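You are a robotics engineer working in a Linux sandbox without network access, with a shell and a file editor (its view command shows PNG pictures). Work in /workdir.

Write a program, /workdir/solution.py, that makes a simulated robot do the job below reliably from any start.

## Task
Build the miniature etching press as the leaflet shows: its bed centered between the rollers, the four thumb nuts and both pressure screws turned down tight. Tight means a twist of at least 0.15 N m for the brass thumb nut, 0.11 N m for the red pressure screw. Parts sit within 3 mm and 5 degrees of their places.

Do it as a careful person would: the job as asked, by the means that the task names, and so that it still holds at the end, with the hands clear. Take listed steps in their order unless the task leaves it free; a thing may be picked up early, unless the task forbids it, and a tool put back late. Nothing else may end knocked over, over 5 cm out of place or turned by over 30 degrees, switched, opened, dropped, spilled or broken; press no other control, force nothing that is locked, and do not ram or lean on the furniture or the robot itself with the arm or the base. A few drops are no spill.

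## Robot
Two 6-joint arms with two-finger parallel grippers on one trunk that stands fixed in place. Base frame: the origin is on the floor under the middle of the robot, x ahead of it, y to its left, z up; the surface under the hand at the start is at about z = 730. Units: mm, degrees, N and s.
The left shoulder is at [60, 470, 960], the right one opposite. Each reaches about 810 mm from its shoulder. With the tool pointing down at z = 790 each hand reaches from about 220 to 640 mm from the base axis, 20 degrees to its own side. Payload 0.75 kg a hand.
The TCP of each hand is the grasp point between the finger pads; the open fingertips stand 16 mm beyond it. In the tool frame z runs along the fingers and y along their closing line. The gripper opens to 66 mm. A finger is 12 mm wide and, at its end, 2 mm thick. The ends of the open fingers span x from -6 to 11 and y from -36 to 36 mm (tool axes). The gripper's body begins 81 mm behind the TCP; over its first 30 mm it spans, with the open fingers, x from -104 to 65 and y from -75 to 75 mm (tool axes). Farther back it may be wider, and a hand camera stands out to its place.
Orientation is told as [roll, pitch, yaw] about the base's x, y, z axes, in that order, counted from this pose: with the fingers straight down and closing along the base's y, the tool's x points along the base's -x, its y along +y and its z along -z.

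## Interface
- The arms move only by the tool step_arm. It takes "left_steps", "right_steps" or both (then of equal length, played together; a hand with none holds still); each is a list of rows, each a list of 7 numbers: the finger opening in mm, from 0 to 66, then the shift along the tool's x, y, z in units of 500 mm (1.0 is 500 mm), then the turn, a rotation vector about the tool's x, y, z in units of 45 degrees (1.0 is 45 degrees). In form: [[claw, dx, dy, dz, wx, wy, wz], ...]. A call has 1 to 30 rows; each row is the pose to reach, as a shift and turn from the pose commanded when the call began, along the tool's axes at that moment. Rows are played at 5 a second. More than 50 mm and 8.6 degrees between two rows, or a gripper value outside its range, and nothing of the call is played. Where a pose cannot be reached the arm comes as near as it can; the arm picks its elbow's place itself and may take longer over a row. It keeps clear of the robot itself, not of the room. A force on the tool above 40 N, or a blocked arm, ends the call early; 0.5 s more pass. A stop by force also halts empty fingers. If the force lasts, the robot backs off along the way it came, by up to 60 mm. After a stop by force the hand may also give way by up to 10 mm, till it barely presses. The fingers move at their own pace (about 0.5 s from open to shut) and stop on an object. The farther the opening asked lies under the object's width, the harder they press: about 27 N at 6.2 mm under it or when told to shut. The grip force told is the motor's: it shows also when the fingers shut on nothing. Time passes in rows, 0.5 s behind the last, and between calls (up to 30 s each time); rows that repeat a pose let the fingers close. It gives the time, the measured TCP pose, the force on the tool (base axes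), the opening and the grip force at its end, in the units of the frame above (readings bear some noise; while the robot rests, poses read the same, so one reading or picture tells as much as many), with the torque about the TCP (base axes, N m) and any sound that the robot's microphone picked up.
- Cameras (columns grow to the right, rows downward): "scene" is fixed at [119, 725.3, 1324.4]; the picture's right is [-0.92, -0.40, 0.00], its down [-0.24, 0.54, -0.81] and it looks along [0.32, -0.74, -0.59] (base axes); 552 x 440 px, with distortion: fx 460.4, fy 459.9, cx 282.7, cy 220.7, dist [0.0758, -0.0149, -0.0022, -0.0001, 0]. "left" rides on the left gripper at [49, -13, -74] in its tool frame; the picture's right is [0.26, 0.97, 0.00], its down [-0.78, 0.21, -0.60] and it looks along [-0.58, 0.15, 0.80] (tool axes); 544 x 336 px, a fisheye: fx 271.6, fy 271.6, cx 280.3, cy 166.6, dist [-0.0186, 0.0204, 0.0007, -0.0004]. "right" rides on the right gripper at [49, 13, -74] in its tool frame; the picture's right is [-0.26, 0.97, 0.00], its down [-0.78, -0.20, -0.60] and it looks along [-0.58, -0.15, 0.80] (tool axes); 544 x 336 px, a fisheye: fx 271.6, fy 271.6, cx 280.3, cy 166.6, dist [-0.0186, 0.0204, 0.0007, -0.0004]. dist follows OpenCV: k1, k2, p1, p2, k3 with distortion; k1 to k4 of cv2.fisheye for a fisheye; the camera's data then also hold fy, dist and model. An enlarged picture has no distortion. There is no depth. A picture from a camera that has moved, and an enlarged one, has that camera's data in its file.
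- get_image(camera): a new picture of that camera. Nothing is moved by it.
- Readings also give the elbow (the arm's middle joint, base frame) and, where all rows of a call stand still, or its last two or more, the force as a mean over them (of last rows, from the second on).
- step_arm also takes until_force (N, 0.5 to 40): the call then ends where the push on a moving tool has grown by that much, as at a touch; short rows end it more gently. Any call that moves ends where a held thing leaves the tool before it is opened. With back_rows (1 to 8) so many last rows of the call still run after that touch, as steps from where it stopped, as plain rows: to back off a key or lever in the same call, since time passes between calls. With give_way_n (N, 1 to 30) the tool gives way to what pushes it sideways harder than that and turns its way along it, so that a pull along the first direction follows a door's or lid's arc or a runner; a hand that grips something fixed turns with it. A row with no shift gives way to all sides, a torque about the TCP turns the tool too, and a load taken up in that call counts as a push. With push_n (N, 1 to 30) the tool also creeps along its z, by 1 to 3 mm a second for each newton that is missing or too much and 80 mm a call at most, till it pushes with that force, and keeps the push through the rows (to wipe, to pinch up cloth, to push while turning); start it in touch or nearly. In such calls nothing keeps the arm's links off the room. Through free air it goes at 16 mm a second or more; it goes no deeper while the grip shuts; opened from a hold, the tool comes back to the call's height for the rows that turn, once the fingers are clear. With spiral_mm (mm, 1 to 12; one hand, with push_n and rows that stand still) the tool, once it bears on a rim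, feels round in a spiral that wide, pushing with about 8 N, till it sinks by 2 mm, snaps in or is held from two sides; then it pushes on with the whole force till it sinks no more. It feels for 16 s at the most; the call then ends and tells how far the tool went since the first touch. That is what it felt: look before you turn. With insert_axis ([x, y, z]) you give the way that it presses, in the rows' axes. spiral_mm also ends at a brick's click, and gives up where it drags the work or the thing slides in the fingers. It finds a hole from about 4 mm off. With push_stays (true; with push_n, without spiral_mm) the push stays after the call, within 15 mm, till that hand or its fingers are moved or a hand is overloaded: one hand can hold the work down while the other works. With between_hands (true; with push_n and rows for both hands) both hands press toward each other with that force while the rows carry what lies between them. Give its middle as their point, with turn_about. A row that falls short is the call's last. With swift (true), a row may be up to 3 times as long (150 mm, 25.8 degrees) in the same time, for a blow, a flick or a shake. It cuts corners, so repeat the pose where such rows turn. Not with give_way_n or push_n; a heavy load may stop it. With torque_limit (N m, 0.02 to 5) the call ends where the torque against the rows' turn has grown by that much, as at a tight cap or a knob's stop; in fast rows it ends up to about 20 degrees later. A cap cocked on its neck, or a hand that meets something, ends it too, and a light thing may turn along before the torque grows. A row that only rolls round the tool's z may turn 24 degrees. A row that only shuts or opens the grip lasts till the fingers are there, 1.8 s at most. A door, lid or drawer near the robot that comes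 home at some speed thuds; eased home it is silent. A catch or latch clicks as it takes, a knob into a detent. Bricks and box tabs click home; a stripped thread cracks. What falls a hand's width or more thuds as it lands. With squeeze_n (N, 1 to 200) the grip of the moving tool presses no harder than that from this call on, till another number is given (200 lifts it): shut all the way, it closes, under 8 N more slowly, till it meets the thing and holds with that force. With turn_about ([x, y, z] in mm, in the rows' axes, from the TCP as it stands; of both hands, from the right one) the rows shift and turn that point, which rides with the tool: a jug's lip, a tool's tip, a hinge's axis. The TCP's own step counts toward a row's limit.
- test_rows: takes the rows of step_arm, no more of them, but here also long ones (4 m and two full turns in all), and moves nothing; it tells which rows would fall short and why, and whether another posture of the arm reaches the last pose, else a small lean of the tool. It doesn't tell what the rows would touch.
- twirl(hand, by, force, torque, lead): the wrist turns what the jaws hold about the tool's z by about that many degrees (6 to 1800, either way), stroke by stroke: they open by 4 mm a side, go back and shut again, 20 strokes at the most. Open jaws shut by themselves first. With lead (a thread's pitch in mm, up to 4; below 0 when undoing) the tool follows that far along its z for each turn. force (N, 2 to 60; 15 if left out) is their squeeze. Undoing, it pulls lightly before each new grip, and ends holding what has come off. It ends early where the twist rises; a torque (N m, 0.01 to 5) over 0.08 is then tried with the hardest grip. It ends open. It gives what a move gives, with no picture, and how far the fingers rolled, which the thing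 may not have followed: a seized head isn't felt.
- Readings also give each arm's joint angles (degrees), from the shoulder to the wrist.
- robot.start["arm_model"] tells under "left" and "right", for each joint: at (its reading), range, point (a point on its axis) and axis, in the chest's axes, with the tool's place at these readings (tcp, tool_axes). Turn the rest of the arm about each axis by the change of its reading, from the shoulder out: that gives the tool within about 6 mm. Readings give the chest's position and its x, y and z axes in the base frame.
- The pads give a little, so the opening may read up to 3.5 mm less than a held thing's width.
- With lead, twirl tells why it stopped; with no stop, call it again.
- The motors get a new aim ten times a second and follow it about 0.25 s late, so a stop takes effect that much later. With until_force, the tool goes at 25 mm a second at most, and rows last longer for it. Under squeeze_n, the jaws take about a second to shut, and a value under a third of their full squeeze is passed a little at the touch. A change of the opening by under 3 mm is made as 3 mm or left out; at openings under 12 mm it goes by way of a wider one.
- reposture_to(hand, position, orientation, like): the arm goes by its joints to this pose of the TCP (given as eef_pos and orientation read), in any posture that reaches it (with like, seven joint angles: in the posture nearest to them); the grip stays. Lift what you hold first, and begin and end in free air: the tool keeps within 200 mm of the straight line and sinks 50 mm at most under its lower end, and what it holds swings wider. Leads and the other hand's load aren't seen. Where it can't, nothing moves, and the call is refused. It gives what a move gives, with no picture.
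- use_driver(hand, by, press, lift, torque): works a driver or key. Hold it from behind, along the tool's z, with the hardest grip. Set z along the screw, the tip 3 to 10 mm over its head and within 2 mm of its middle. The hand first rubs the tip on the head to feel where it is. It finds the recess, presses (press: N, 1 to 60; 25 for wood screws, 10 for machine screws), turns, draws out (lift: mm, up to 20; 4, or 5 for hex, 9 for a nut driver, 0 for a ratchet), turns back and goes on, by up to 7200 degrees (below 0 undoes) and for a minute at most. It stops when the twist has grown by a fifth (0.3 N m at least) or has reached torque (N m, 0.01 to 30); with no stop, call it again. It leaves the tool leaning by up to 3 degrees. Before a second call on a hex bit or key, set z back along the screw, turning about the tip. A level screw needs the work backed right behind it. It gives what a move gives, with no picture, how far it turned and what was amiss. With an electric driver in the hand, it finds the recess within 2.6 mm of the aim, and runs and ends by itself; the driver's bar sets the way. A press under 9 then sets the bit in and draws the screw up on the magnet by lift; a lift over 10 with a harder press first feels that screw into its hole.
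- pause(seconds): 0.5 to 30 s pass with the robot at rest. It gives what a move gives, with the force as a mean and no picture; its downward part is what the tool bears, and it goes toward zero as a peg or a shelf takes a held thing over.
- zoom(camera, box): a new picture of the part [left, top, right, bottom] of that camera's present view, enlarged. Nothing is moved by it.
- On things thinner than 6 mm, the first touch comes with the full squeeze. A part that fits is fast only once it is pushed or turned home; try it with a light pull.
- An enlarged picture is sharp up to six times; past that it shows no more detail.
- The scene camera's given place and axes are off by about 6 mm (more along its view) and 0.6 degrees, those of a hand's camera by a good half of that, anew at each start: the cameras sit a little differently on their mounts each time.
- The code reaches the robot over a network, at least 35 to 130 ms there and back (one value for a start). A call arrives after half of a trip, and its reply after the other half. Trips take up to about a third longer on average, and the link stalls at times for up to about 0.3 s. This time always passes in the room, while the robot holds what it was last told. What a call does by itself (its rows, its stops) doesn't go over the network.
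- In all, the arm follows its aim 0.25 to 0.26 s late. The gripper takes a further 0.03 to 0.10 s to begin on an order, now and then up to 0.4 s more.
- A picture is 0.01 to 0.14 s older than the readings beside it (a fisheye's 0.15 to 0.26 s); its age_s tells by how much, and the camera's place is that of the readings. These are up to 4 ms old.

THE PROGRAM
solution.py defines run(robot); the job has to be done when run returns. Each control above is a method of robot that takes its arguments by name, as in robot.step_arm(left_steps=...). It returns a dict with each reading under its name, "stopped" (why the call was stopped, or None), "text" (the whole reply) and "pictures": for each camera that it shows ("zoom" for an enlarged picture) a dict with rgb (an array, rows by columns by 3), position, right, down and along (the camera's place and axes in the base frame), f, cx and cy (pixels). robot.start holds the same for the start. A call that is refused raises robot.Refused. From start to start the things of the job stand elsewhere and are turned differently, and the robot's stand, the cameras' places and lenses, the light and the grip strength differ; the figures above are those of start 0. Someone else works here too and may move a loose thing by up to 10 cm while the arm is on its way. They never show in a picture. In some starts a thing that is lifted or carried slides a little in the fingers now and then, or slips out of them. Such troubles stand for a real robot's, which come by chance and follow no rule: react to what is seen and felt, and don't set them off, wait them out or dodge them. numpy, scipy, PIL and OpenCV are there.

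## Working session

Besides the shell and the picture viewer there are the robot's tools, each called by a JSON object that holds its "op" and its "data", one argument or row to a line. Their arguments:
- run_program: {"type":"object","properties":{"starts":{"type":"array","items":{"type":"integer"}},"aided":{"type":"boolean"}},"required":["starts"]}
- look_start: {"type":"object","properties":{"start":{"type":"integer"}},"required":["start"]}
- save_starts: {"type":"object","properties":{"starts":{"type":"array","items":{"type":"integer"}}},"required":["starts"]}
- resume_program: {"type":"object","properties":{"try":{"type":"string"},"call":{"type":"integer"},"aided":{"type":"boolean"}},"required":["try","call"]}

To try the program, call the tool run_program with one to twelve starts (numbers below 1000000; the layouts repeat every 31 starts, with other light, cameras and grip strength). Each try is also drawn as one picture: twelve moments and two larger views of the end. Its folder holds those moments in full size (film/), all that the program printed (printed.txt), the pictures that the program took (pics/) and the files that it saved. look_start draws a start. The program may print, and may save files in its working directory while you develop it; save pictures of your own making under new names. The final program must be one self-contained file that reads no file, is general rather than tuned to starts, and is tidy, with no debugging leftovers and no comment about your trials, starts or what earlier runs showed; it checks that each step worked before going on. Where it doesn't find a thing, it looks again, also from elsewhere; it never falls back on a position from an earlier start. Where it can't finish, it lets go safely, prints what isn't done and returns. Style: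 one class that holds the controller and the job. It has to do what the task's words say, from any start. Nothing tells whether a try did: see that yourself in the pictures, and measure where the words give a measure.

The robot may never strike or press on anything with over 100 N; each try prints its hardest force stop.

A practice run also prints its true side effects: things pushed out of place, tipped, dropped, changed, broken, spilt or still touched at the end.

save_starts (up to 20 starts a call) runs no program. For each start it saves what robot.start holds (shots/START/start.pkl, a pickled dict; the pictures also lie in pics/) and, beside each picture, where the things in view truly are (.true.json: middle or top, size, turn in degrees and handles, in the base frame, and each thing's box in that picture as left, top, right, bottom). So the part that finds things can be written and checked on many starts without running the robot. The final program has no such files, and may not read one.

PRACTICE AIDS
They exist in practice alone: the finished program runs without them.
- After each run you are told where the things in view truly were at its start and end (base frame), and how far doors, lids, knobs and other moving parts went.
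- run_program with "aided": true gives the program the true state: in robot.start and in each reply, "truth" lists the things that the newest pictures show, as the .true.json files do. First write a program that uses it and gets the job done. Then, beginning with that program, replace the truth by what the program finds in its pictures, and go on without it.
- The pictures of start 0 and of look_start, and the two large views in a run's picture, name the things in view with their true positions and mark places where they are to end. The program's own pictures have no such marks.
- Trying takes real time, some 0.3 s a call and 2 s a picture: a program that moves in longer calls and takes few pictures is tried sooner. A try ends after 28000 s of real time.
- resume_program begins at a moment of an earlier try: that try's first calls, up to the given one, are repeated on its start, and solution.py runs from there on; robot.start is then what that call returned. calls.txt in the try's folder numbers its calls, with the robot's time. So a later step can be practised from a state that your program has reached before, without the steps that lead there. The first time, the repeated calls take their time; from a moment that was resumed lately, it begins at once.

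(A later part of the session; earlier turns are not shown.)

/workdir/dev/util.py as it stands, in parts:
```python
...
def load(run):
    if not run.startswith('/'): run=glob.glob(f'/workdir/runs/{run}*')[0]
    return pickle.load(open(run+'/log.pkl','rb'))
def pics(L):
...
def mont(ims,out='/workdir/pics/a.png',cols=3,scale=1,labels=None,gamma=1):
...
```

View /workdir/pics/a.png

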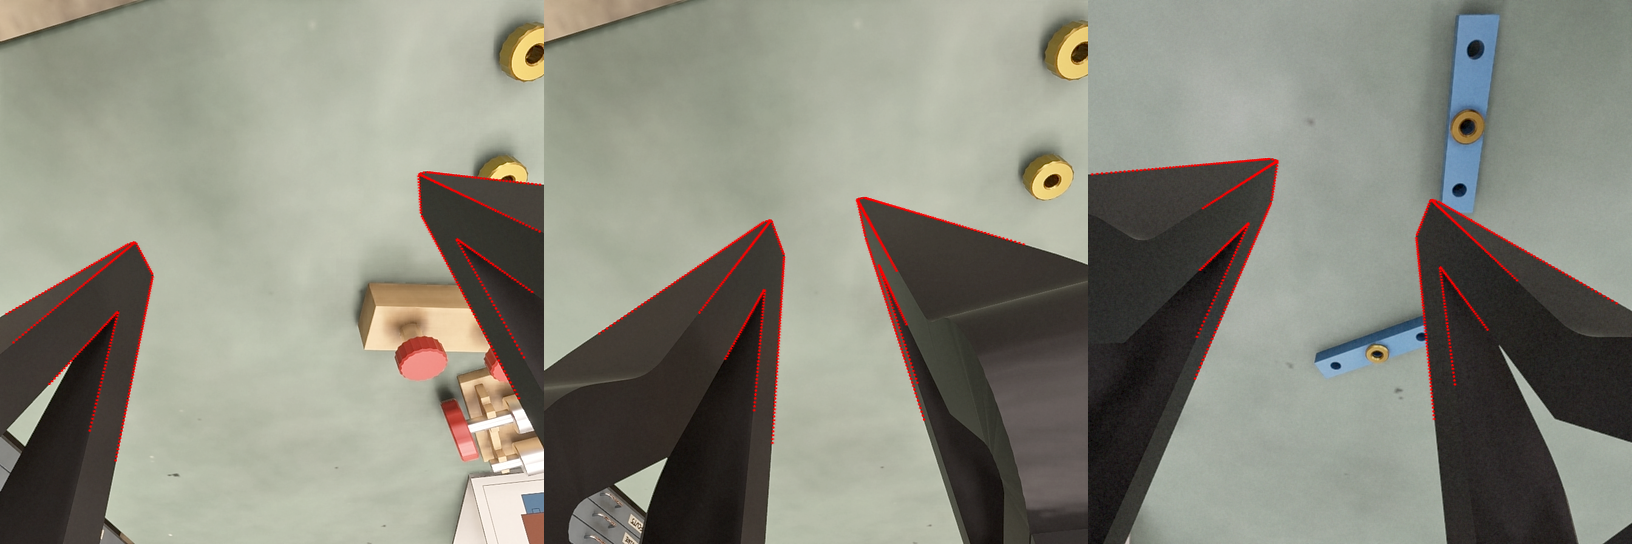

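```bash
cd /workdir; ls; ls dev runs
```

```text
dev
mont.py
pics
runs
shots
solution.py
start0
dev:
base.py
dims.py
e1.py
e2.py
e3.py
e4.py
f1.py
f2.py
geo.py
k1.py
k2.py
k3.py
m0.py
util.py
vis.py

runs:
002_start0
003_start9
004_start0
005_start0
006_start0
007_start0
```

```bash
cd /workdir; cat dev/geo.py dev/vis.py
```

```text
import cv2
import numpy as np
from scipy.optimize import least_squares
from scipy.spatial.transform import Rotation


def rot(axis, degrees):
    """4x4 turn about a named axis."""
    c, s = np.cos(np.radians(degrees)), np.sin(np.radians(degrees))
    i, j = {'x': (1, 2), 'y': (2, 0), 'z': (0, 1)}[axis]
    T = np.eye(4)
    T[i, i], T[i, j], T[j, i], T[j, j] = c, -s, s, c
    return T


def shift(x=0., y=0., z=0.):
    T = np.eye(4)
    T[:3, 3] = x, y, z
    return T


def twist(v):
    """4x4 pose from a shift (mm) and a rotation vector (degrees)."""
    T = shift(*v[:3])
    T[:3, :3] = Rotation.from_rotvec(np.array(v[3:], float), degrees=True).as_matrix()
    return T


def untwist(T):
    return np.r_[T[:3, 3], Rotation.from_matrix(T[:3, :3]).as_rotvec(degrees=True)]


def inv(T):
    out = np.eye(4)
    out[:3, :3] = T[:3, :3].T
    out[:3, 3] = -T[:3, :3].T @ T[:3, 3]
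    return out


def apply(T, points):
    return np.asarray(points, float) @ T[:3, :3].T + T[:3, 3]


def unit(v):
    v = np.asarray(v, float)
    return v / (np.linalg.norm(v, axis=-1, keepdims=True) + 1e-12)


def norm(v):
    return float(np.linalg.norm(v))


def wrap(angle, period=360.):
    return (angle + period / 2) % period - period / 2


def yaw_of(T):
    return float(np.degrees(np.arctan2(T[1, 0] - T[0, 1], T[0, 0] + T[1, 1])))
from geo import *
from scipy.spatial import ConvexHull
#---


class Shape:
    """A rigid thing made of convex pieces: its edges, and what it hides from a camera."""

    def __init__(self):
        self.solids, self.lines, self.rings, self.rods = [], [], [], []
        self.cache = {}

    def hull(self, corners):
        corners = np.asarray(corners, float)
        planes = np.unique(ConvexHull(corners).equations.round(5), axis=0)
        self.solids.append((corners, planes))
        return self

    def prism(self, outline, y0, y1, along=None):
        """An x-z outline drawn out along y; `along` lists the corners whose y edges show."""
        n = len(outline)
        a, b = (np.array([[x, y, z] for x, z in outline], float) for y in (y0, y1))
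        for i in range(n):
            self.lines += [(a[i], a[i - 1]), (b[i], b[i - 1])]
            if along is None or i in along:
                self.lines.append((a[i], b[i]))
        return self.hull(np.r_[a, b])

    def box(self, x0, x1, y0, y1, z0, z1):
        return self.prism([(x0, z0), (x1, z0), (x1, z1), (x0, z1)], y0, y1)

    def ring(self, centre, axis, radius):
        axis = unit(axis)
        u = unit(np.cross(axis, [1, .1, .2]))
        self.rings.append((np.array(centre, float), u * radius, np.cross(axis, u) * radius))
        return self

    def rod(self, a, b, radius, rims=(0, 1)):
        a, b = np.array(a, float), np.array(b, float)
        u = unit(np.cross(b - a, [1, .1, .2]))
        v = np.cross(unit(b - a), u)
        t = np.arange(16)[:, None] * np.pi / 8
        rim = radius * (np.cos(t) * u + np.sin(t) * v)
        for i in rims:
            self.ring((a, b)[i], b - a, radius)
        self.rods.append((a, b, radius))
        return self.hull(np.r_[a + rim, b + rim])

    def corners(self):
        return np.concatenate([c for c, _ in self.solids])

    def edges(self, eye, step):
        """Points on the edges and on the outlines of rods as seen from eye, with their directions."""
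        if step not in self.cache:
            points, ways = [np.zeros((0, 3))], [np.zeros((0, 3))]
            for a, b in self.lines:
                n = int(norm(b - a) / step + .5)
                points.append(a + (b - a) * ((np.arange(n) + .75) / (n + .5))[:, None])
                ways.append(np.tile(unit(b - a), (n, 1)))
            for c, u, v in self.rings:
                n = max(10, int(2 * np.pi * norm(u) / step))
                t = np.arange(n)[:, None] * 2 * np.pi / n
                points.append(c + np.cos(t) * u + np.sin(t) * v)
                ways.append(unit(np.cos(t) * v - np.sin(t) * u))
            self.cache[step] = np.concatenate(points), np.concatenate(ways)
        points, ways = ([part] for part in self.cache[step])
        for a, b, radius in self.rods:
            axis = unit(b - a)
            out = eye - a - axis * ((eye - a) @ axis)
            c = min(radius / (norm(out) + 1e-9), 1.)
            n = int(norm(b - a) / step + .5)
            spine = a + (b - a) * ((np.arange(n) + .75) / (n + .5))[:, None]
            for s in (-1, 1):
                points.append(spine + radius * (c * unit(out) + s * np.sqrt(1 - c * c) * np.cross(axis, unit(out))))
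                ways.append(np.tile(axis, (n, 1)))
        return np.concatenate(points), np.concatenate(ways)

    def hides(self, points, eye, grow=-.12):
        """Which of the points cannot be seen from eye (all in the shape's own axes)."""
        hidden = np.zeros(len(points), bool)
        for _, planes in self.solids:
            near = points @ planes[:, :3].T + planes[:, 3] - grow
            far = planes[:, :3] @ eye + planes[:, 3] - grow
            slope = far - near
            cut = -near / np.where(np.abs(slope) < 1e-9, 1e-9, slope)
            enter = np.where(slope < 0, cut, 0).max(1)
            leave = np.where(slope >= 0, cut, 1).min(1)
            hidden |= enter < leave
        return hidden


class View:
    """One picture with its lens; all points are in the camera's own axes (right, down, along)."""

    def __init__(self, picture):
        self.rgb = np.ascontiguousarray(picture['rgb'])
        self.f = np.array([picture['f'], picture.get('fy', picture['f'])])
        self.centre = np.array([picture['cx'], picture['cy']])
        self.lens, self.dist = picture.get('model'), np.array(picture.get('dist', [0.] * 5), float)
        self.told = shift(*picture['position'])
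        self.told[:3, :3] = Rotation.from_matrix(np.array([picture[k] for k in ('right', 'down', 'along')]).T).as_matrix()
        self.size = np.array(self.rgb.shape[1::-1])
        tone = np.log(cv2.GaussianBlur(self.rgb.astype(np.float32), (0, 0), .8) + 14)
        r, g, b = np.moveaxis(tone, 2, 0)
        self.tone = np.dstack([(r + g + b) / 3, 1.2 * (r - g), .9 * (b - g)])
        self.response = {}

    def project(self, points):
        p = np.atleast_2d(points)
        if self.lens == 'fisheye':
            r = np.hypot(p[:, 0], p[:, 1]) + 1e-9
            t = np.arctan2(r, p[:, 2])
            xy = p[:, :2] * (t * np.polyval(np.r_[self.dist[::-1], 1], t * t) / r)[:, None]
        else:
            xy = p[:, :2] / np.maximum(p[:, 2:], 1.)
            r2 = np.minimum((xy ** 2).sum(1, keepdims=True), 1.)
            xy = xy * (1 + self.dist[0] * r2 + self.dist[1] * r2 * r2)
        return xy * self.f + self.centre

    def rays(self, pixels):
        xy = (np.atleast_2d(pixels) - self.centre) / self.f
        bent = np.linalg.norm(xy, axis=1, keepdims=True) + 1e-9
        t = bent
        for _ in range(5):
            t = bent / np.polyval(np.r_[self.dist[3::-1] if self.lens == 'fisheye' else self.dist[1::-1], 1], t * t)
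        if self.lens == 'fisheye':
            return np.c_[xy / bent * np.sin(t), np.cos(t)]
        return unit(np.c_[xy / bent * t, np.ones(len(xy))])

    def inside(self, pixels, margin=3):
        return ((pixels >= margin) & (pixels <= self.size - 1 - margin)).all(-1)

    def visible(self, shape, pose, blockers=(), spacing=6., step=None):
        """Edge points of a shape that the picture should show, and their directions, in the shape's axes."""
        eye = inv(pose)[:3, 3]
        if step is None:
            step = float(2 ** (np.round(2 * np.log2(spacing * norm(pose[:3, 3]) / self.f[0])) / 2))
        points, ways = shape.edges(eye, step)
        seen = apply(pose, points)
        keep = self.inside(self.project(seen)) & (seen[:, 2] > 15) & (np.abs((ways * unit(eye - points)).sum(1)) < .97)
        for other, place, grow in [(shape, pose, -.12), *blockers]:
            back = inv(place)
            keep[keep] = ~other.hides(apply(back, seen[keep]), back[:3, 3], grow)
        return points[keep], ways[keep]

    def normals(self, pose, points, ways):
        pixels = self.project(apply(pose, points))
        along = unit(self.project(apply(pose, points + .2 * ways)) - pixels)
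        return pixels, np.c_[-along[:, 1], along[:, 0]]

    def steps(self, pixels, normals, reach, count=4):
        """The strongest colour steps along each normal: their offsets in pixels and their strengths."""
        offsets = np.arange(-reach - 2, reach + 2.1, 1.)
        profile = 0
        for side in (-1.5, 0, 1.5):
            at = pixels[:, None] + normals[:, None] * offsets[:, None] + side * normals[:, None, ::-1] * [1, -1]
            at = at.astype(np.float32)
            profile = profile + cv2.remap(self.tone, at[..., 0], at[..., 1], cv2.INTER_LINEAR, borderMode=cv2.BORDER_REPLICATE) / 3
        slope = np.linalg.norm(profile[:, 2:] - profile[:, :-2], axis=2) / 2
        left, mid, right = slope[:, :-2], slope[:, 1:-1], slope[:, 2:]
        peak = np.where((mid >= left) & (mid > right) & (mid > .012), mid, 0)
        exact = offsets[2:-2] + .5 * (left - right) / np.minimum(left - 2 * mid + right, -1e-9)
        best = np.argsort(-peak, axis=1)[:, :count]
        strength = np.take_along_axis(peak, best, 1)
        return np.where(strength > 0, np.take_along_axis(exact, best, 1), 0), strength

    def match(self, pose, points, ways, reach):
        """For each edge point: the normal, the place of the likeliest step along it, and a weight."""
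        pixels, normals = self.normals(pose, points, ways)
        offset, strength = self.steps(pixels, normals, int(np.ceil(reach)))
        trust = np.minimum(strength / .07, 1) * (1 + np.minimum(strength, .3))
        best = np.argmax(trust / (1 + (offset / (.4 * reach)) ** 2), axis=1)[:, None]
        offset, trust = np.take_along_axis(offset, best, 1)[:, 0], np.take_along_axis(trust, best, 1)[:, 0]
        return normals, (pixels * normals).sum(1) + offset, trust, offset

    def fit(self, shape, pose, blockers=(), slack=(20, 20, 20, 8, 8, 8), reaches=(12, 8, 5, 3, 2, 2), pivot=(0, 0, 0), prior=None):
        """Refines a pose on the picture's edges; slack is the doubt in the prior, in the shape's axes."""
        middle = shift(*pivot)
        prior = pose if prior is None else prior
        stiff = 1 / np.array(slack, float)
        normal, points = np.diag(stiff ** 2), []
        for turn, reach in enumerate(reaches):
            if turn % 2 == 0:
                points, ways = self.visible(shape, pose, blockers)
            if len(points) < 12:
                return Fit(pose, 0., len(points), normal)
            normals, goal, trust, _ = self.match(pose, points, ways, reach)
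            for _ in range(3):
                place = (self.project(apply(pose, points)) * normals).sum(1)
                jacobian = np.array([(self.project(apply(pose @ middle @ nudge @ inv(middle), points)) * normals).sum(1) - place
                                     for nudge in NUDGES]).T / .01
                weight = .3 * trust / (1 + ((goal - place) / (.35 * reach)) ** 2) ** 2 * (2 / reach) ** 2
                off = untwist(inv(middle) @ inv(prior) @ pose @ middle)
                normal = jacobian.T @ (weight[:, None] * jacobian) + np.diag(stiff ** 2)
                move = np.linalg.solve(normal, jacobian.T @ (weight * (goal - place)) - off * stiff ** 2)
                pose = pose @ middle @ twist(move) @ inv(middle)
        _, _, trust, offset = self.match(pose, points, ways, 3)
        return Fit(pose, float(np.mean(np.minimum(trust * 2, 1) * np.exp(-(offset / 2) ** 2))), len(points), normal)

    def responses(self, blur):
        """For eight edge directions: how near each pixel lies to such an edge."""
        if blur not in self.response:
            gx, gy = (cv2.Sobel(self.tone, cv2.CV_32F, *d, scale=1 / 8) for d in ((1, 0), (0, 1)))
            xx, xy, yy = (gx * gx).sum(2), (gx * gy).sum(2), (gy * gy).sum(2)
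            power = xx + yy + 1e-9
            strength = np.clip((np.sqrt(power) - .012) / .05, 0, 1)
            maps = []
            for k in range(8):
                c, s = np.cos(k * np.pi / 8), np.sin(k * np.pi / 8)
                layer = (strength * ((c * c * xx + 2 * c * s * xy + s * s * yy) / power) ** 6).astype(np.float32)
                maps.append(cv2.GaussianBlur(cv2.dilate(layer, np.ones((blur | 1,) * 2, np.uint8)), (0, 0), .6 * blur))
            self.response[blur] = np.array(maps)
        return self.response[blur]

    def search(self, shape, poses, radius, blockers=(), blur=4, keep=3):
        """The best of the poses, each shifted across the line of sight by up to radius pixels."""
        maps = np.pad(self.responses(blur), ((0, 0), (radius, radius), (radius, radius)))
        stride = max(1, blur * 3 // 4)
        grid = np.arange(-(radius // stride), radius // stride + 1) * stride
        found = []
        for pose in poses:
            points, ways = self.visible(shape, pose, blockers, spacing=10.)
            if len(points) < 10:
                continue
            pixels, normals = self.normals(pose, points, ways)
            way = np.round(np.arctan2(normals[:, 1], normals[:, 0]) * 8 / np.pi).astype(int) % 8
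            u, v = (np.round(pixels).astype(int) + radius).T
            score = maps[way[:, None, None], v[:, None, None] + grid[:, None], u[:, None, None] + grid].mean(0)
            dv, du = np.unravel_index(score.argmax(), score.shape)
            a, b = self.rays([pixels.mean(0), pixels.mean(0) + [grid[du], grid[dv]]])
            found.append((score.max(), shift(*(b - a) * np.linalg.norm(apply(pose, points), axis=1).mean()) @ pose))
        return [pose for _, pose in sorted(found, key=lambda f: -f[0])[:keep]]


NUDGES = [twist(.01 * row) for row in np.eye(6)]
from collections import namedtuple
Fit = namedtuple('Fit', 'pose score count information')
```

```bash
cd /workdir; cat dev/base.py dev/util.py dev/m0.py
```

```text
import numpy as np, pickle, time, cv2
from scipy.spatial.transform import Rotation as Rot
R0=np.diag([-1.,1,-1])
SG={'left':-1,'right':1}
SH={'left':np.array([60,470,960.]),'right':np.array([60,-470,960.])}
def rpy(a): return Rot.from_euler('xyz',a,degrees=True).as_matrix()@R0
def Rz(a): a=np.radians(a);c,s=np.cos(a),np.sin(a);return np.array([[c,-s,0],[s,c,0],[0,0,1]])
def Ry(a): a=np.radians(a);c,s=np.cos(a),np.sin(a);return np.array([[c,0,s],[0,1,0],[-s,0,c]])
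def Rx(a): a=np.radians(a);c,s=np.cos(a),np.sin(a);return np.array([[1,0,0],[0,c,-s],[0,s,c]])
LT=199.8
def fk(h,q):
    g=SG[h];A=Rz(g*q[0]);B=A@Ry(q[1]);C=B@Ry(q[2]);R=C@Rz(g*q[3])@Ry(q[4])@Rz(g*q[5])
    return SH[h]+B@[60,0,300]+C@[0,0,300]+R[:,2]*LT,R
def ik(h,p,R):
    g=SG[h];w=np.array(p)-R[:,2]*LT-SH[h];az=np.degrees(np.arctan2(w[1],w[0]));r=np.hypot(w[0],w[1]);d=np.linalg.norm(w)
    L=np.hypot(60,300);o=np.degrees(np.arctan2(60,300))
    c=(d*d-L*L-9e4)/(2*L*300)
    if abs(c)>1: return None
    e=np.arccos(c);a=np.degrees(np.arctan2(r,w[2])-np.arctan2(300*np.sin(e),L+300*np.cos(e)))
    q2=a-o;q3=np.degrees(e)+o
    M=(Rz(az)@Ry(q2+q3)).T@R
    return np.array([g*az,q2,q3,g*np.degrees(np.arctan2(M[1,2],M[0,2])),np.degrees(np.arccos(M[2,2])),g*np.degrees(np.arctan2(M[2,1],-M[2,0]))])
def lean(h,p,yaw,tilt):
    d=np.array(p[:2])-SH[h][:2];d=d/np.linalg.norm(d)
    return Rot.from_rotvec(np.array([d[1],-d[0],0])*tilt,degrees=True).as_matrix()@Rz(yaw)@R0
def reach(h,p,R): return np.linalg.norm(np.array(p)-R[:,2]*LT-SH[h])
def autolean(h,p,yaw,t0=0,lim=575):
    for t in np.arange(t0,70,1.):
        R=lean(h,p,yaw,t)
        if reach(h,p,R)<lim: return R
CAM={'left':(np.array([49,-13,-74.]),np.array([-.58,.15,.8])),'right':(np.array([49,13,-74.]),np.array([-.58,-.15,.8]))}
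def project(c,P):
    v=(np.atleast_2d(P)-c['position'])@np.array([c['right'],c['down'],c['along']]).T
    if c.get('model')=='fisheye':
        r=np.hypot(v[:,0],v[:,1])+1e-9;t=np.arctan2(r,v[:,2]);k=c['dist'];td=t*(1+k[0]*t**2+k[1]*t**4+k[2]*t**6+k[3]*t**8)
        return np.c_[c['f']*v[:,0]*td/r+c['cx'],c['fy']*v[:,1]*td/r+c['cy']]
    return np.c_[c['f']*v[:,0]/v[:,2]+c['cx'],c['f']*v[:,1]/v[:,2]+c['cy']]
class B:
    def __init__(s,robot):
        s.r=robot; s.last=robot.start; s.log=[]; s.open={h:66 for h in SG}; s.n=0
        s.cmd={h:s.pose(h) for h in SG}
        for h in s.cmd: s.cmd[h]=(s.cmd[h][0],rpy([0,0,0]))
        s.rec('start',{},robot.start)
    def rec(s,name,kw,r):
        d={k:v for k,v in r.items() if k not in('pictures',)}
        d['pics']={c:{k:v for k,v in p.items() if k!='rgb'} for c,p in (r.get('pictures') or {}).items()}
        for c,p in (r.get('pictures') or {}).items(): d['pics'][c]['png']=cv2.imencode('.png',np.ascontiguousarray(p['rgb'][:,:,::-1]))[1]
        s.log.append((s.n,name,kw,d,{h:s.cmd[h] for h in s.cmd}))
    def call(s,name,**kw):
        t=time.time()
        r=getattr(s.r,name)(**kw); s.n+=1
        if 'left_eef_pos' in r: s.last=r
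        s.rec(name,kw,r); s.log[-1][3]['real']=time.time()-t
        return r
    def pose(s,h): return np.array(s.last[h+'_eef_pos']),rpy(s.last[h+'_orientation'])
    def rows(s,h,poses,**kw):
        p0,Rc=s.cmd[h]
        rows=[[float(x) for x in [s.open[h],*(Rc.T@(p-p0)/500),*(Rot.from_matrix(Rc.T@R).as_rotvec(degrees=True)/45)]] for p,R in poses]
        s.cmd[h]=poses[-1]
        r=s.call('step_arm',**{h+'_steps':rows},**kw)
        if r['stopped']: print('STOP',r['stopped'])
        return r
    def go(s,h,p,R,op=None,step=25,hold=1,joint=False,**kw):
        if op is not None: s.open[h]=op
        p=np.array(p,float);p0,Rc=s.cmd[h]
        w=Rot.from_matrix(Rc.T@R).as_rotvec(degrees=True)
        n=int(max(1,np.ceil(np.linalg.norm(p-p0)/step),np.ceil(np.linalg.norm(w)/7)))
        if joint:
            q0,q1=ik(h,p0,Rc),ik(h,p,R);n=int(max(n*1.3,np.abs(q1-q0).max()/5))+1
            P=[fk(h,q0+(q1-q0)*k/n) for k in range(1,n+1)]
        else: P=[(p0+(p-p0)*k/n,Rc@Rot.from_rotvec(w*k/n,degrees=True).as_matrix()) for k in range(1,n+1)]
        P+=[P[-1]]*hold
        for i in range(0,len(P),22):
            r=s.rows(h,P[i:i+22],**kw)
            if r['stopped']: break
        return r
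    def q(s,h): return np.array(s.last[h+'_joint angles'])[[0,1,3,4,5,6]]
    def show(s,h,tag=''):
        L=s.last; p,R=s.pose(h)
        print(s.n,tag,'t',L['t'],'cmd',s.cmd[h][0].round(1),'err',(p-s.cmd[h][0]).round(1),Rot.from_matrix(R@s.cmd[h][1].T).as_rotvec(degrees=True).round(1),'F',L[h+'_ft_force'],'w',L[h+'_gripper_width'],L[h+'_gripper_force'],'dq',(s.q(h)-ik(h,*s.cmd[h])).round(1))
    def view(s,h,target,yaw,dist,tilt=0,zoom=None,full=True):
        c,a=CAM[h];t=np.array(target,float)
        for tl in np.arange(tilt,70):
            R=lean(h,t,yaw,tl);d=np.array([-.38,0,.925]);p=t-R@(c+d*dist)
            if reach(h,p,R)<585: break
        s.go(h,p,R,joint=True,hold=2);s.show(h,f'view {yaw} {tl}')
        r=s.call('get_image',camera=h)
        if zoom:
            u,v=project(r['pictures'][h],t)[0];k=zoom/dist*271
            s.call('zoom',camera=h,box=[int(max(0,u-k)),int(max(0,v-k)),int(min(544,u+k)),int(min(336,v+k))])
    def save(s): pickle.dump(s.log,open('log.pkl','wb'))
import pickle,cv2,numpy as np,glob
def load(run):
    if not run.startswith('/'): run=glob.glob(f'/workdir/runs/{run}*')[0]
    return pickle.load(open(run+'/log.pkl','rb'))
def pics(L):
    out={};last=None
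    for e in L:
        n,name,kw,d,c=e[:5]
        if 'left_eef_pos' in d: last=d
        for k,p in d['pics'].items():
            if 'png' not in p: continue
            p=dict(p);p['rgb']=cv2.imdecode(p['png'],1)[:,:,::-1];p['cam']=kw.get('camera',k);p['read']=last;p['cmd']=c;p['n']=n
            out[n if n else k]=p
    return out
def mont(ims,out='/workdir/pics/a.png',cols=3,scale=1,labels=None,gamma=1):
    ims=[cv2.resize(np.ascontiguousarray(i),None,fx=scale,fy=scale,interpolation=cv2.INTER_AREA if scale<1 else cv2.INTER_CUBIC) for i in ims]
    w=max(i.shape[1] for i in ims);h=max(i.shape[0] for i in ims);rows=(len(ims)+cols-1)//cols
    M=np.zeros((h*rows,w*cols,3),np.uint8)
    for k,i in enumerate(ims):
        if gamma!=1: i=(255*(i/255.)**gamma).astype(np.uint8)
        if labels is not None: cv2.putText(i,str(labels[k]),(4,18),0,.6,(255,255,0),2)
        M[k//cols*h:k//cols*h+i.shape[0],k%cols*w:k%cols*w+i.shape[1]]=i
    cv2.imwrite(out,M[:,:,::-1])
def draw(v,items,im=None,scale=1):
    """items: (shape,pose,blockers)"""
    from geo import apply
    im=(255*(v.rgb/255.)**.7).astype(np.uint8) if im is None else im
    if scale!=1: im=cv2.resize(im,None,fx=scale,fy=scale,interpolation=cv2.INTER_CUBIC)
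    for k,(s,T,bl) in enumerate(items):
        p,w=v.visible(s,T,bl,spacing=4/scale**.5)
        if len(p)==0: continue
        for u in (v.project(apply(T,p))+.5)*scale-.5:
            cv2.circle(im,(int(u[0]*16),int(u[1]*16)),10,[(255,0,0),(255,255,0),(255,0,255),(0,255,0),(0,255,255)][k%5],-1,cv2.LINE_AA,4)
    return im
from vis import *
def frame(d):
    s=Shape()
    s.box(-d['bx'],d['bx'],-d['by'],d['by'],0,d['bz'])
    for y in (-1,1):
        y0,y1=y*d['py0'],y*d['py1']
        s.box(-d['px0'],d['px0'],y0,y1,d['bz'],d['fz'])
        for x in (-1,1):
            s.prism([(x*d['px0'],d['bz']),(x*d['px1'],d['bz']),(x*d['px2'],d['pz']),(x*d['px0'],d['pz'])],y0,y1)
            s.rod((x*d['sx'],y*d['sy'],d['pz']),(x*d['sx'],y*d['sy'],d['sz']),d['sr'],rims=(0,))
            s.ring((x*d['sx'],y*d['sy'],d['st']),(0,0,1),d['sr2'])
            s.box(x*d['ex0'],x*d['ex1'],y*d['ey0'],y*d['ey1'],d['bz'],d['ez'])
    for x in (-1,1): s.box(x*d['wx0'],x*d['wx1'],-d['ey0'],d['ey0'],d['bz'],d['wz'])
    return s
FD=dict(bx=85,by=60,bz=10,py0=36,py1=48,px0=10,px1=48,px2=39,pz=82,fz=16,sx=31,sy=42,sz=103,st=104,sr=3,sr2=2.2,ex0=62,ex1=73,ey0=30,ey1=36,ez=48,wx0=62,wx1=72,wz=42)
def bearing(d,up):
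    s=Shape();H=d['H']
    Z=(lambda z:z) if up else (lambda z:H-z)
    for y0,y1,X,top in ((-d['y1'],-d['y0'],d['X'],H),(d['y0'],d['y1'],d['X'],H),(-d['y0'],d['y0'],d['cx'],d['ct'])):
        s.prism([(-X,Z(0)),(X,Z(0)),(X,Z(d['b'])),(-X,Z(d['b']))],y0,y1)
        for x in (-1,1):
            s.prism([(x*d['u'],Z(d['b'])),(x*X,Z(d['b'])),(x*X,Z(top)),(x*d['u2'],Z(top)),(x*d['u'],Z(d['ch']))],y0,y1)
    return s
LB=dict(H=18,y0=6.5,y1=9.5,X=14,cx=10,ct=17.9,b=6,u=5.5,u2=7.5,ch=14)
UB=dict(H=22,y0=6.5,y1=9.5,X=14,cx=10,ct=21.9,b=10,u=5.5,u2=7.5,ch=18)
def bridge(d):
    s=Shape().box(-d['X'],d['X'],-d['Y'],d['Y'],0,d['H'])
    for x in (-1,1): s.ring((x*d['hx'],0,d['H']),(0,0,1),d['hr'])
    return s.rod((0,0,d['H']),(0,0,d['H2']),d['br']).ring((0,0,d['H2']),(0,0,1),d['cr']).ring((0,0,d['H2']),(0,0,1),d['cr2'])
BR=dict(X=42,Y=8,H=10,hx=30,hr=3.8,H2=13,br=7,cr=3,cr2=4)
def nut(d):
    s=Shape().rod((0,0,0),(0,0,d['z0']),d['r0'],rims=(0,)).rod((0,0,d['z0']),(0,0,d['z1']),d['r'])
    return s.ring((0,0,d['H']),(0,0,1),d['rt']).ring((0,0,d['H']),(0,0,1),d['rh']).ring((0,0,d['z1']),(0,0,1),d['rh2'])
NU=dict(z0=4,r0=7,r=9.7,z1=13.2,H=14,rt=8.7,rh=3.9,rh2=3.1)
def screw(d):
    s=Shape().rod((0,0,d['z0']),(0,0,d['z1']),d['r0'],rims=(0,)).rod((0,0,d['z1']),(0,0,d['z2']),d['r'])
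    return s.ring((0,0,44),(0,0,1),d['rt'])
SC=dict(z0=16,z1=34,z2=43.3,r0=6,r=12.7,rt=12)
def roller(d,wheel):
    s=Shape().rod((0,-d['L'],0),(0,d['L'],0),d['R']).rod((0,d['L'],0),(0,d['e1'],0),d['r'],rims=(1,)).rod((0,-d['L'],0),(0,-d['e0'],0),d['r'],rims=(1,))
    if wheel: s.rod((0,-d['e0'],0),(0,-d['w'],0),d['wr'])
    return s
RW=dict(L=31,R=13,r=5,e1=54,e0=62,w=74,wr=21.5)
RP=dict(L=31,R=13,r=5,e1=54,e0=54)
```

View /workdir/start0/pics/000_scene.png

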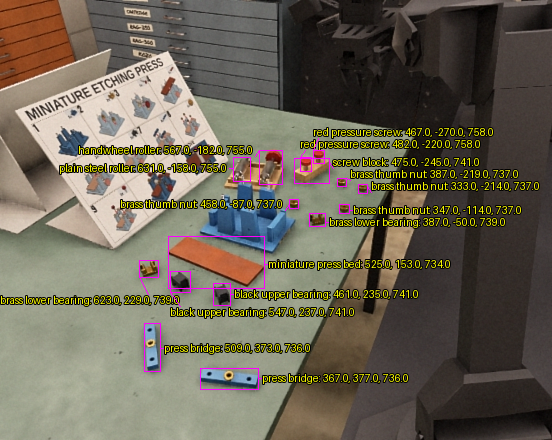

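```bash
cd /workdir; cat start0/pics/000_scene.json; echo; python3 -c "
import json
d=json.load(open('shots/0/pics/000_scene.true.json'))
print(type(d))
for t in (d if isinstance(d,list) else d.values()): print(t)
" | cut -c1-400; ls runs/005_start0 runs/007_start0; cat dev/f2.py; cat dev/k1.py
```

```text
{"position": [119.0, 725.3, 1324.4], "right": [-0.9162, -0.4007, 0.0], "down": [-0.2356, 0.5388, -0.8088], "along": [0.3241, -0.7411, -0.588], "f": 460.4, "cx": 282.7, "cy": 220.7, "fy": 459.9, "dist": [0.0758, -0.0149, -0.0022, -0.0001, 0], "model": "radial", "age_s": 0.098}
<class 'dict'>
0.0
[{'name': 'handwheel roller', 'centre': [567.0, -182.0, 755.0], 'size': [128.0, 44.0, 44.0], 'yaw': -78.0, 'tilt': 9, 'foot_top_z': [730.0, 780.0], 'box': [259, 150, 282, 184]}, {'name': 'miniature press bed', 'centre': [525.0, 153.0, 734.0], 'size': [58.0, 190.0, 8.0], 'yaw': -96.0, 'tilt': 0, 'foot_top_z': [730.0, 738.0], 'box': [168, 236, 264, 288]}, {'name': 'plain steel roller', 'centre': [63
runs/005_start0:
calls.txt
film
film.png
log.pkl
pics
printed.txt
solution.py

runs/007_start0:
calls.txt
film
film.png
log.pkl
pics
printed.txt
solution.py
from util import *
from vis import *
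np.set_printoptions(linewidth=250,suppress=True,precision=2)
P=pics(load('006'))
def fingers(d,w):
    s=Shape()
    for sg in (-1,1):
        def pt(x,up,outer): return np.array([x,sg*(w/2+d['y0']+(d['t0']+d['k2']*up if outer else d['k']*up)),16-up])
        U=42
        c={(side,up,o):pt(d['xf']+d['af']*up if side else d['xb']-d['ab']*up,up,o) for side in (0,1) for up in (0,U) for o in (0,1)}
        s.hull(list(c.values()))
        for side in (0,1):
            for o in (0,1): s.lines.append((c[side,0,o],c[side,U,o]))
            s.lines.append((pt(d['xh'],d['uh'],0),pt(d['xh']+(U-d['uh'])*(d['hf'] if side else -d['hb']),U,0)))
        s.lines+=[(c[0,0,0],c[1,0,0]),(c[1,0,0],c[1,0,1])]
    return s
d=dict(y0=0,t0=1,k=.12,k2=.5,xf=6,xb=-2,af=.27,ab=.33,xh=2,uh=15,hf=.27,hb=.33)
def HE(h):
    T=shift(*([48.85,-13.26,-73.76] if h=='left' else [48.4,11.84,-74.46]))@twist([0,0,0]+([-31.13,-24.03,72.4] if h=='left' else [-25.58,-33.32,100.79]));return T
V=[(View(P[k]),P[k]['cam'],P[k]['read'][P[k]['cam']+'_gripper_width']) for k in (13,15,17,19,22,24,26,28)]
print([v[2] for v in V])
pose={}
for h,i in (('right',1),('left',5)):
    v,_,w=V[i];S=fingers(d,w);c=v.search(S,[inv(HE(h))],60,blur=8)
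    pose[h]=v.fit(S,c[0],slack=(5,5,5,.3,.3,.3),reaches=(20,16,12,8,5,3)).pose
keys=list(d);K=len(keys);pr=np.array([1,1,.1,.1,3,3,.1,.1,3,5,.1,.1])
for reach in (25,25,20,20,16,12,12,8,8,6,5,4,3,3,2,2):
    H=np.zeros((K+12,K+12));g=np.zeros(K+12);sc=[]
    for v,h,w in V:
        T=pose[h];S=fingers(d,w);eye=inv(T)[:3,3];p,wy=S.edges(eye,.7);m=v.inside(v.project(apply(T,p)))&~S.hides(p,eye)
        n,goal,tr,off=v.match(T,p[m],wy[m],reach);f=lambda T,p:(v.project(apply(T,p[m]))*n).sum(1);pl=f(T,p);J=np.zeros((m.sum(),K+12))
        for j,k in enumerate(keys):
            q=fingers({**d,k:d[k]+1e-5},w).edges(eye,.7)[0]
            if len(q)==len(p): J[:,j]=(f(T,q)-pl)/1e-5
        o=K+6*(h=='left')
        for j,N in enumerate(NUDGES): J[:,o+j]=(f(T@N,p)-pl)/.01
        wt=tr/(1+(off/(.35*reach))**2)**2;H+=J.T@(wt[:,None]*J);g+=J.T@(wt*off);sc.append(np.mean(np.minimum(tr*2,1)*np.exp(-(off/2)**2)))
    s=np.r_[np.ones(K)*1e-3,np.tile([1,1,1,400,400,400],2)];H+=np.diag(s)
    for h in pose:
        o=K+6*(h=='left');g[o:o+6]-=s[o:o+6]*untwist(HE(h)@pose[h])
    x=np.linalg.solve(H,g)
    for j,k in enumerate(keys): d[k]+=x[j]
    for h in pose: o=K+6*(h=='left');pose[h]=pose[h]@twist(x[o:o+6])
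print({k:round(v,3) for k,v in d.items()},np.round(sc,2),{h:untwist(HE(h)@pose[h]) for h in pose})
mont([draw(v,[(fingers(d,w),pose[h],())]) for v,h,w in (V[0],V[3],V[6])])
from util import *
from m0 import *
import base
from dims import *
np.set_printoptions(linewidth=200,suppress=True,precision=2)
P=pics(load('005'))
d,Ts=pickle.load(open('/tmp/fr.pkl','rb'))
ks=[4,7,10,13,17,20,23,27,72,75,78,81,84]
S=frame(d);W=shift(515,30,730)
def T4(p,R): T=shift(*p);T[:3,:3]=R;return T
for h in ('left','right'):
    obs=[]
    for k,T in zip(ks,Ts):
        if P[k]['cam']!=h: continue
        v=View(P[k]);vf=View(P[k-1]);ff=vf.fit(S,T,reaches=(4,3,2,2))
        r=P[k]['read'];tool=T4(r[h+'_eef_pos'],base.rpy(r[h+'_orientation']))
        HE=inv(tool)@v.told
        print(k,'HE',untwist(HE),'fish-zoom',untwist(inv(T)@ff.pose),round(ff.score,2),untwist(inv(v.told)@vf.told))
        obs.append((v.told,W@inv(T),HE))
    HE=twist(np.mean([untwist(o[2]) for o in obs],0));print(untwist(HE),HE)
    Q=[base.ik(h,(o[0]@inv(HE))[:3,3],(o[0]@inv(HE))[:3,:3]) for o in obs]
    def res(x):
        return np.concatenate([untwist(inv(o[1])@T4(*base.fk(h,q+x[:6]))@HE@twist(x[6:]))*[1,1,1,3,3,3] for q,o in zip(Q,obs)]+[x[:6]/5,x[6:9]/3,x[9:]/.3])
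    s=least_squares(res,np.zeros(12));print(h,s.x);print(s.fun[:-12].reshape(-1,6)/[1,1,1,3,3,3])
    for q,o in zip(Q,obs):
        t=o[1]@inv(HE@twist(s.x[6:]));print(q.round(0),base.ik(h,t[:3,3],t[:3,:3])-q)
```

```bash
cd /workdir; python3 -c "
import sys; sys.path.insert(0,'dev')
from util import *
L=load('005');P=pics(L)
print([(k,p['cam'],p['rgb'].shape) for k,p in P.items()][:60])
ks=[k for k,p in P.items() if p['rgb'].shape[0]==336][:16]
mont([P[k]['rgb'] for k in ks],cols=4,scale=.75,labels=ks,gamma=.8)
"
```

```text
[('scene', 'scene', (440, 552, 3)), ('right', 'right', (336, 544, 3)), ('left', 'left', (336, 544, 3)), (3, 'left', (336, 544, 3)), (4, 'left', (544, 544, 3)), (6, 'left', (336, 544, 3)), (7, 'left', (544, 544, 3)), (9, 'left', (336, 544, 3)), (10, 'left', (544, 544, 3)), (12, 'left', (336, 544, 3)), (13, 'left', (544, 544, 3)), (16, 'left', (336, 544, 3)), (17, 'left', (544, 544, 3)), (19, 'left', (336, 544, 3)), (20, 'left', (544, 544, 3)), (22, 'left', (336, 544, 3)), (23, 'left', (544, 544, 3)), (26, 'left', (336, 544, 3)), (27, 'left', (544, 544, 3)), (30, 'left', (336, 544, 3)), (31, 'left', (544, 544, 3)), (33, 'left', (336, 544, 3)), (34, 'left', (544, 544, 3)), (37, 'left', (336, 544, 3)), (38, 'left', (544, 544, 3)), (40, 'left', (336, 544, 3)), (41, 'left', (544, 544, 3)), (43, 'left', (336, 544, 3)), (44, 'left', (544, 544, 3)), (46, 'left', (336, 544, 3)), (47, 'left', (544, 544, 3)), (50, 'left', (336, 544, 3)), (51, 'left', (544, 544, 3)), (53, 'left', (336, 544, 3)), (54, 'left', (544, 544, 3)), (56, 'left', (336, 544, 3)), (57, 'left', (544, 544, 3)), (59, 'left', (336, 544, 3)), (60, 'left', (544, 544, 3)), (63, 'left', (336, 544, 3)), (64, 'left', (544, 544, 3)), (66, 'left', (336, 544, 3)), (67, 'left', (544, 544, 3)), (71, 'right',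 (336, 544, 3)), (72, 'right', (544, 544, 3)), (74, 'right', (336, 544, 3)), (75, 'right', (544, 544, 3)), (77, 'right', (336, 544, 3)), (78, 'right', (544, 544, 3)), (80, 'right', (336, 544, 3)), (81, 'right', (544, 544, 3)), (83, 'right', (336, 544, 3)), (84, 'right', (544, 544, 3)), (86, 'right', (336, 544, 3)), (87, 'right', (544, 544, 3)), (89, 'right', (336, 544, 3)), (90, 'right', (544, 544, 3)), (93, 'right', (336, 544, 3)), (94, 'right', (544, 544, 3)), (96, 'right', (336, 544, 3))]
```

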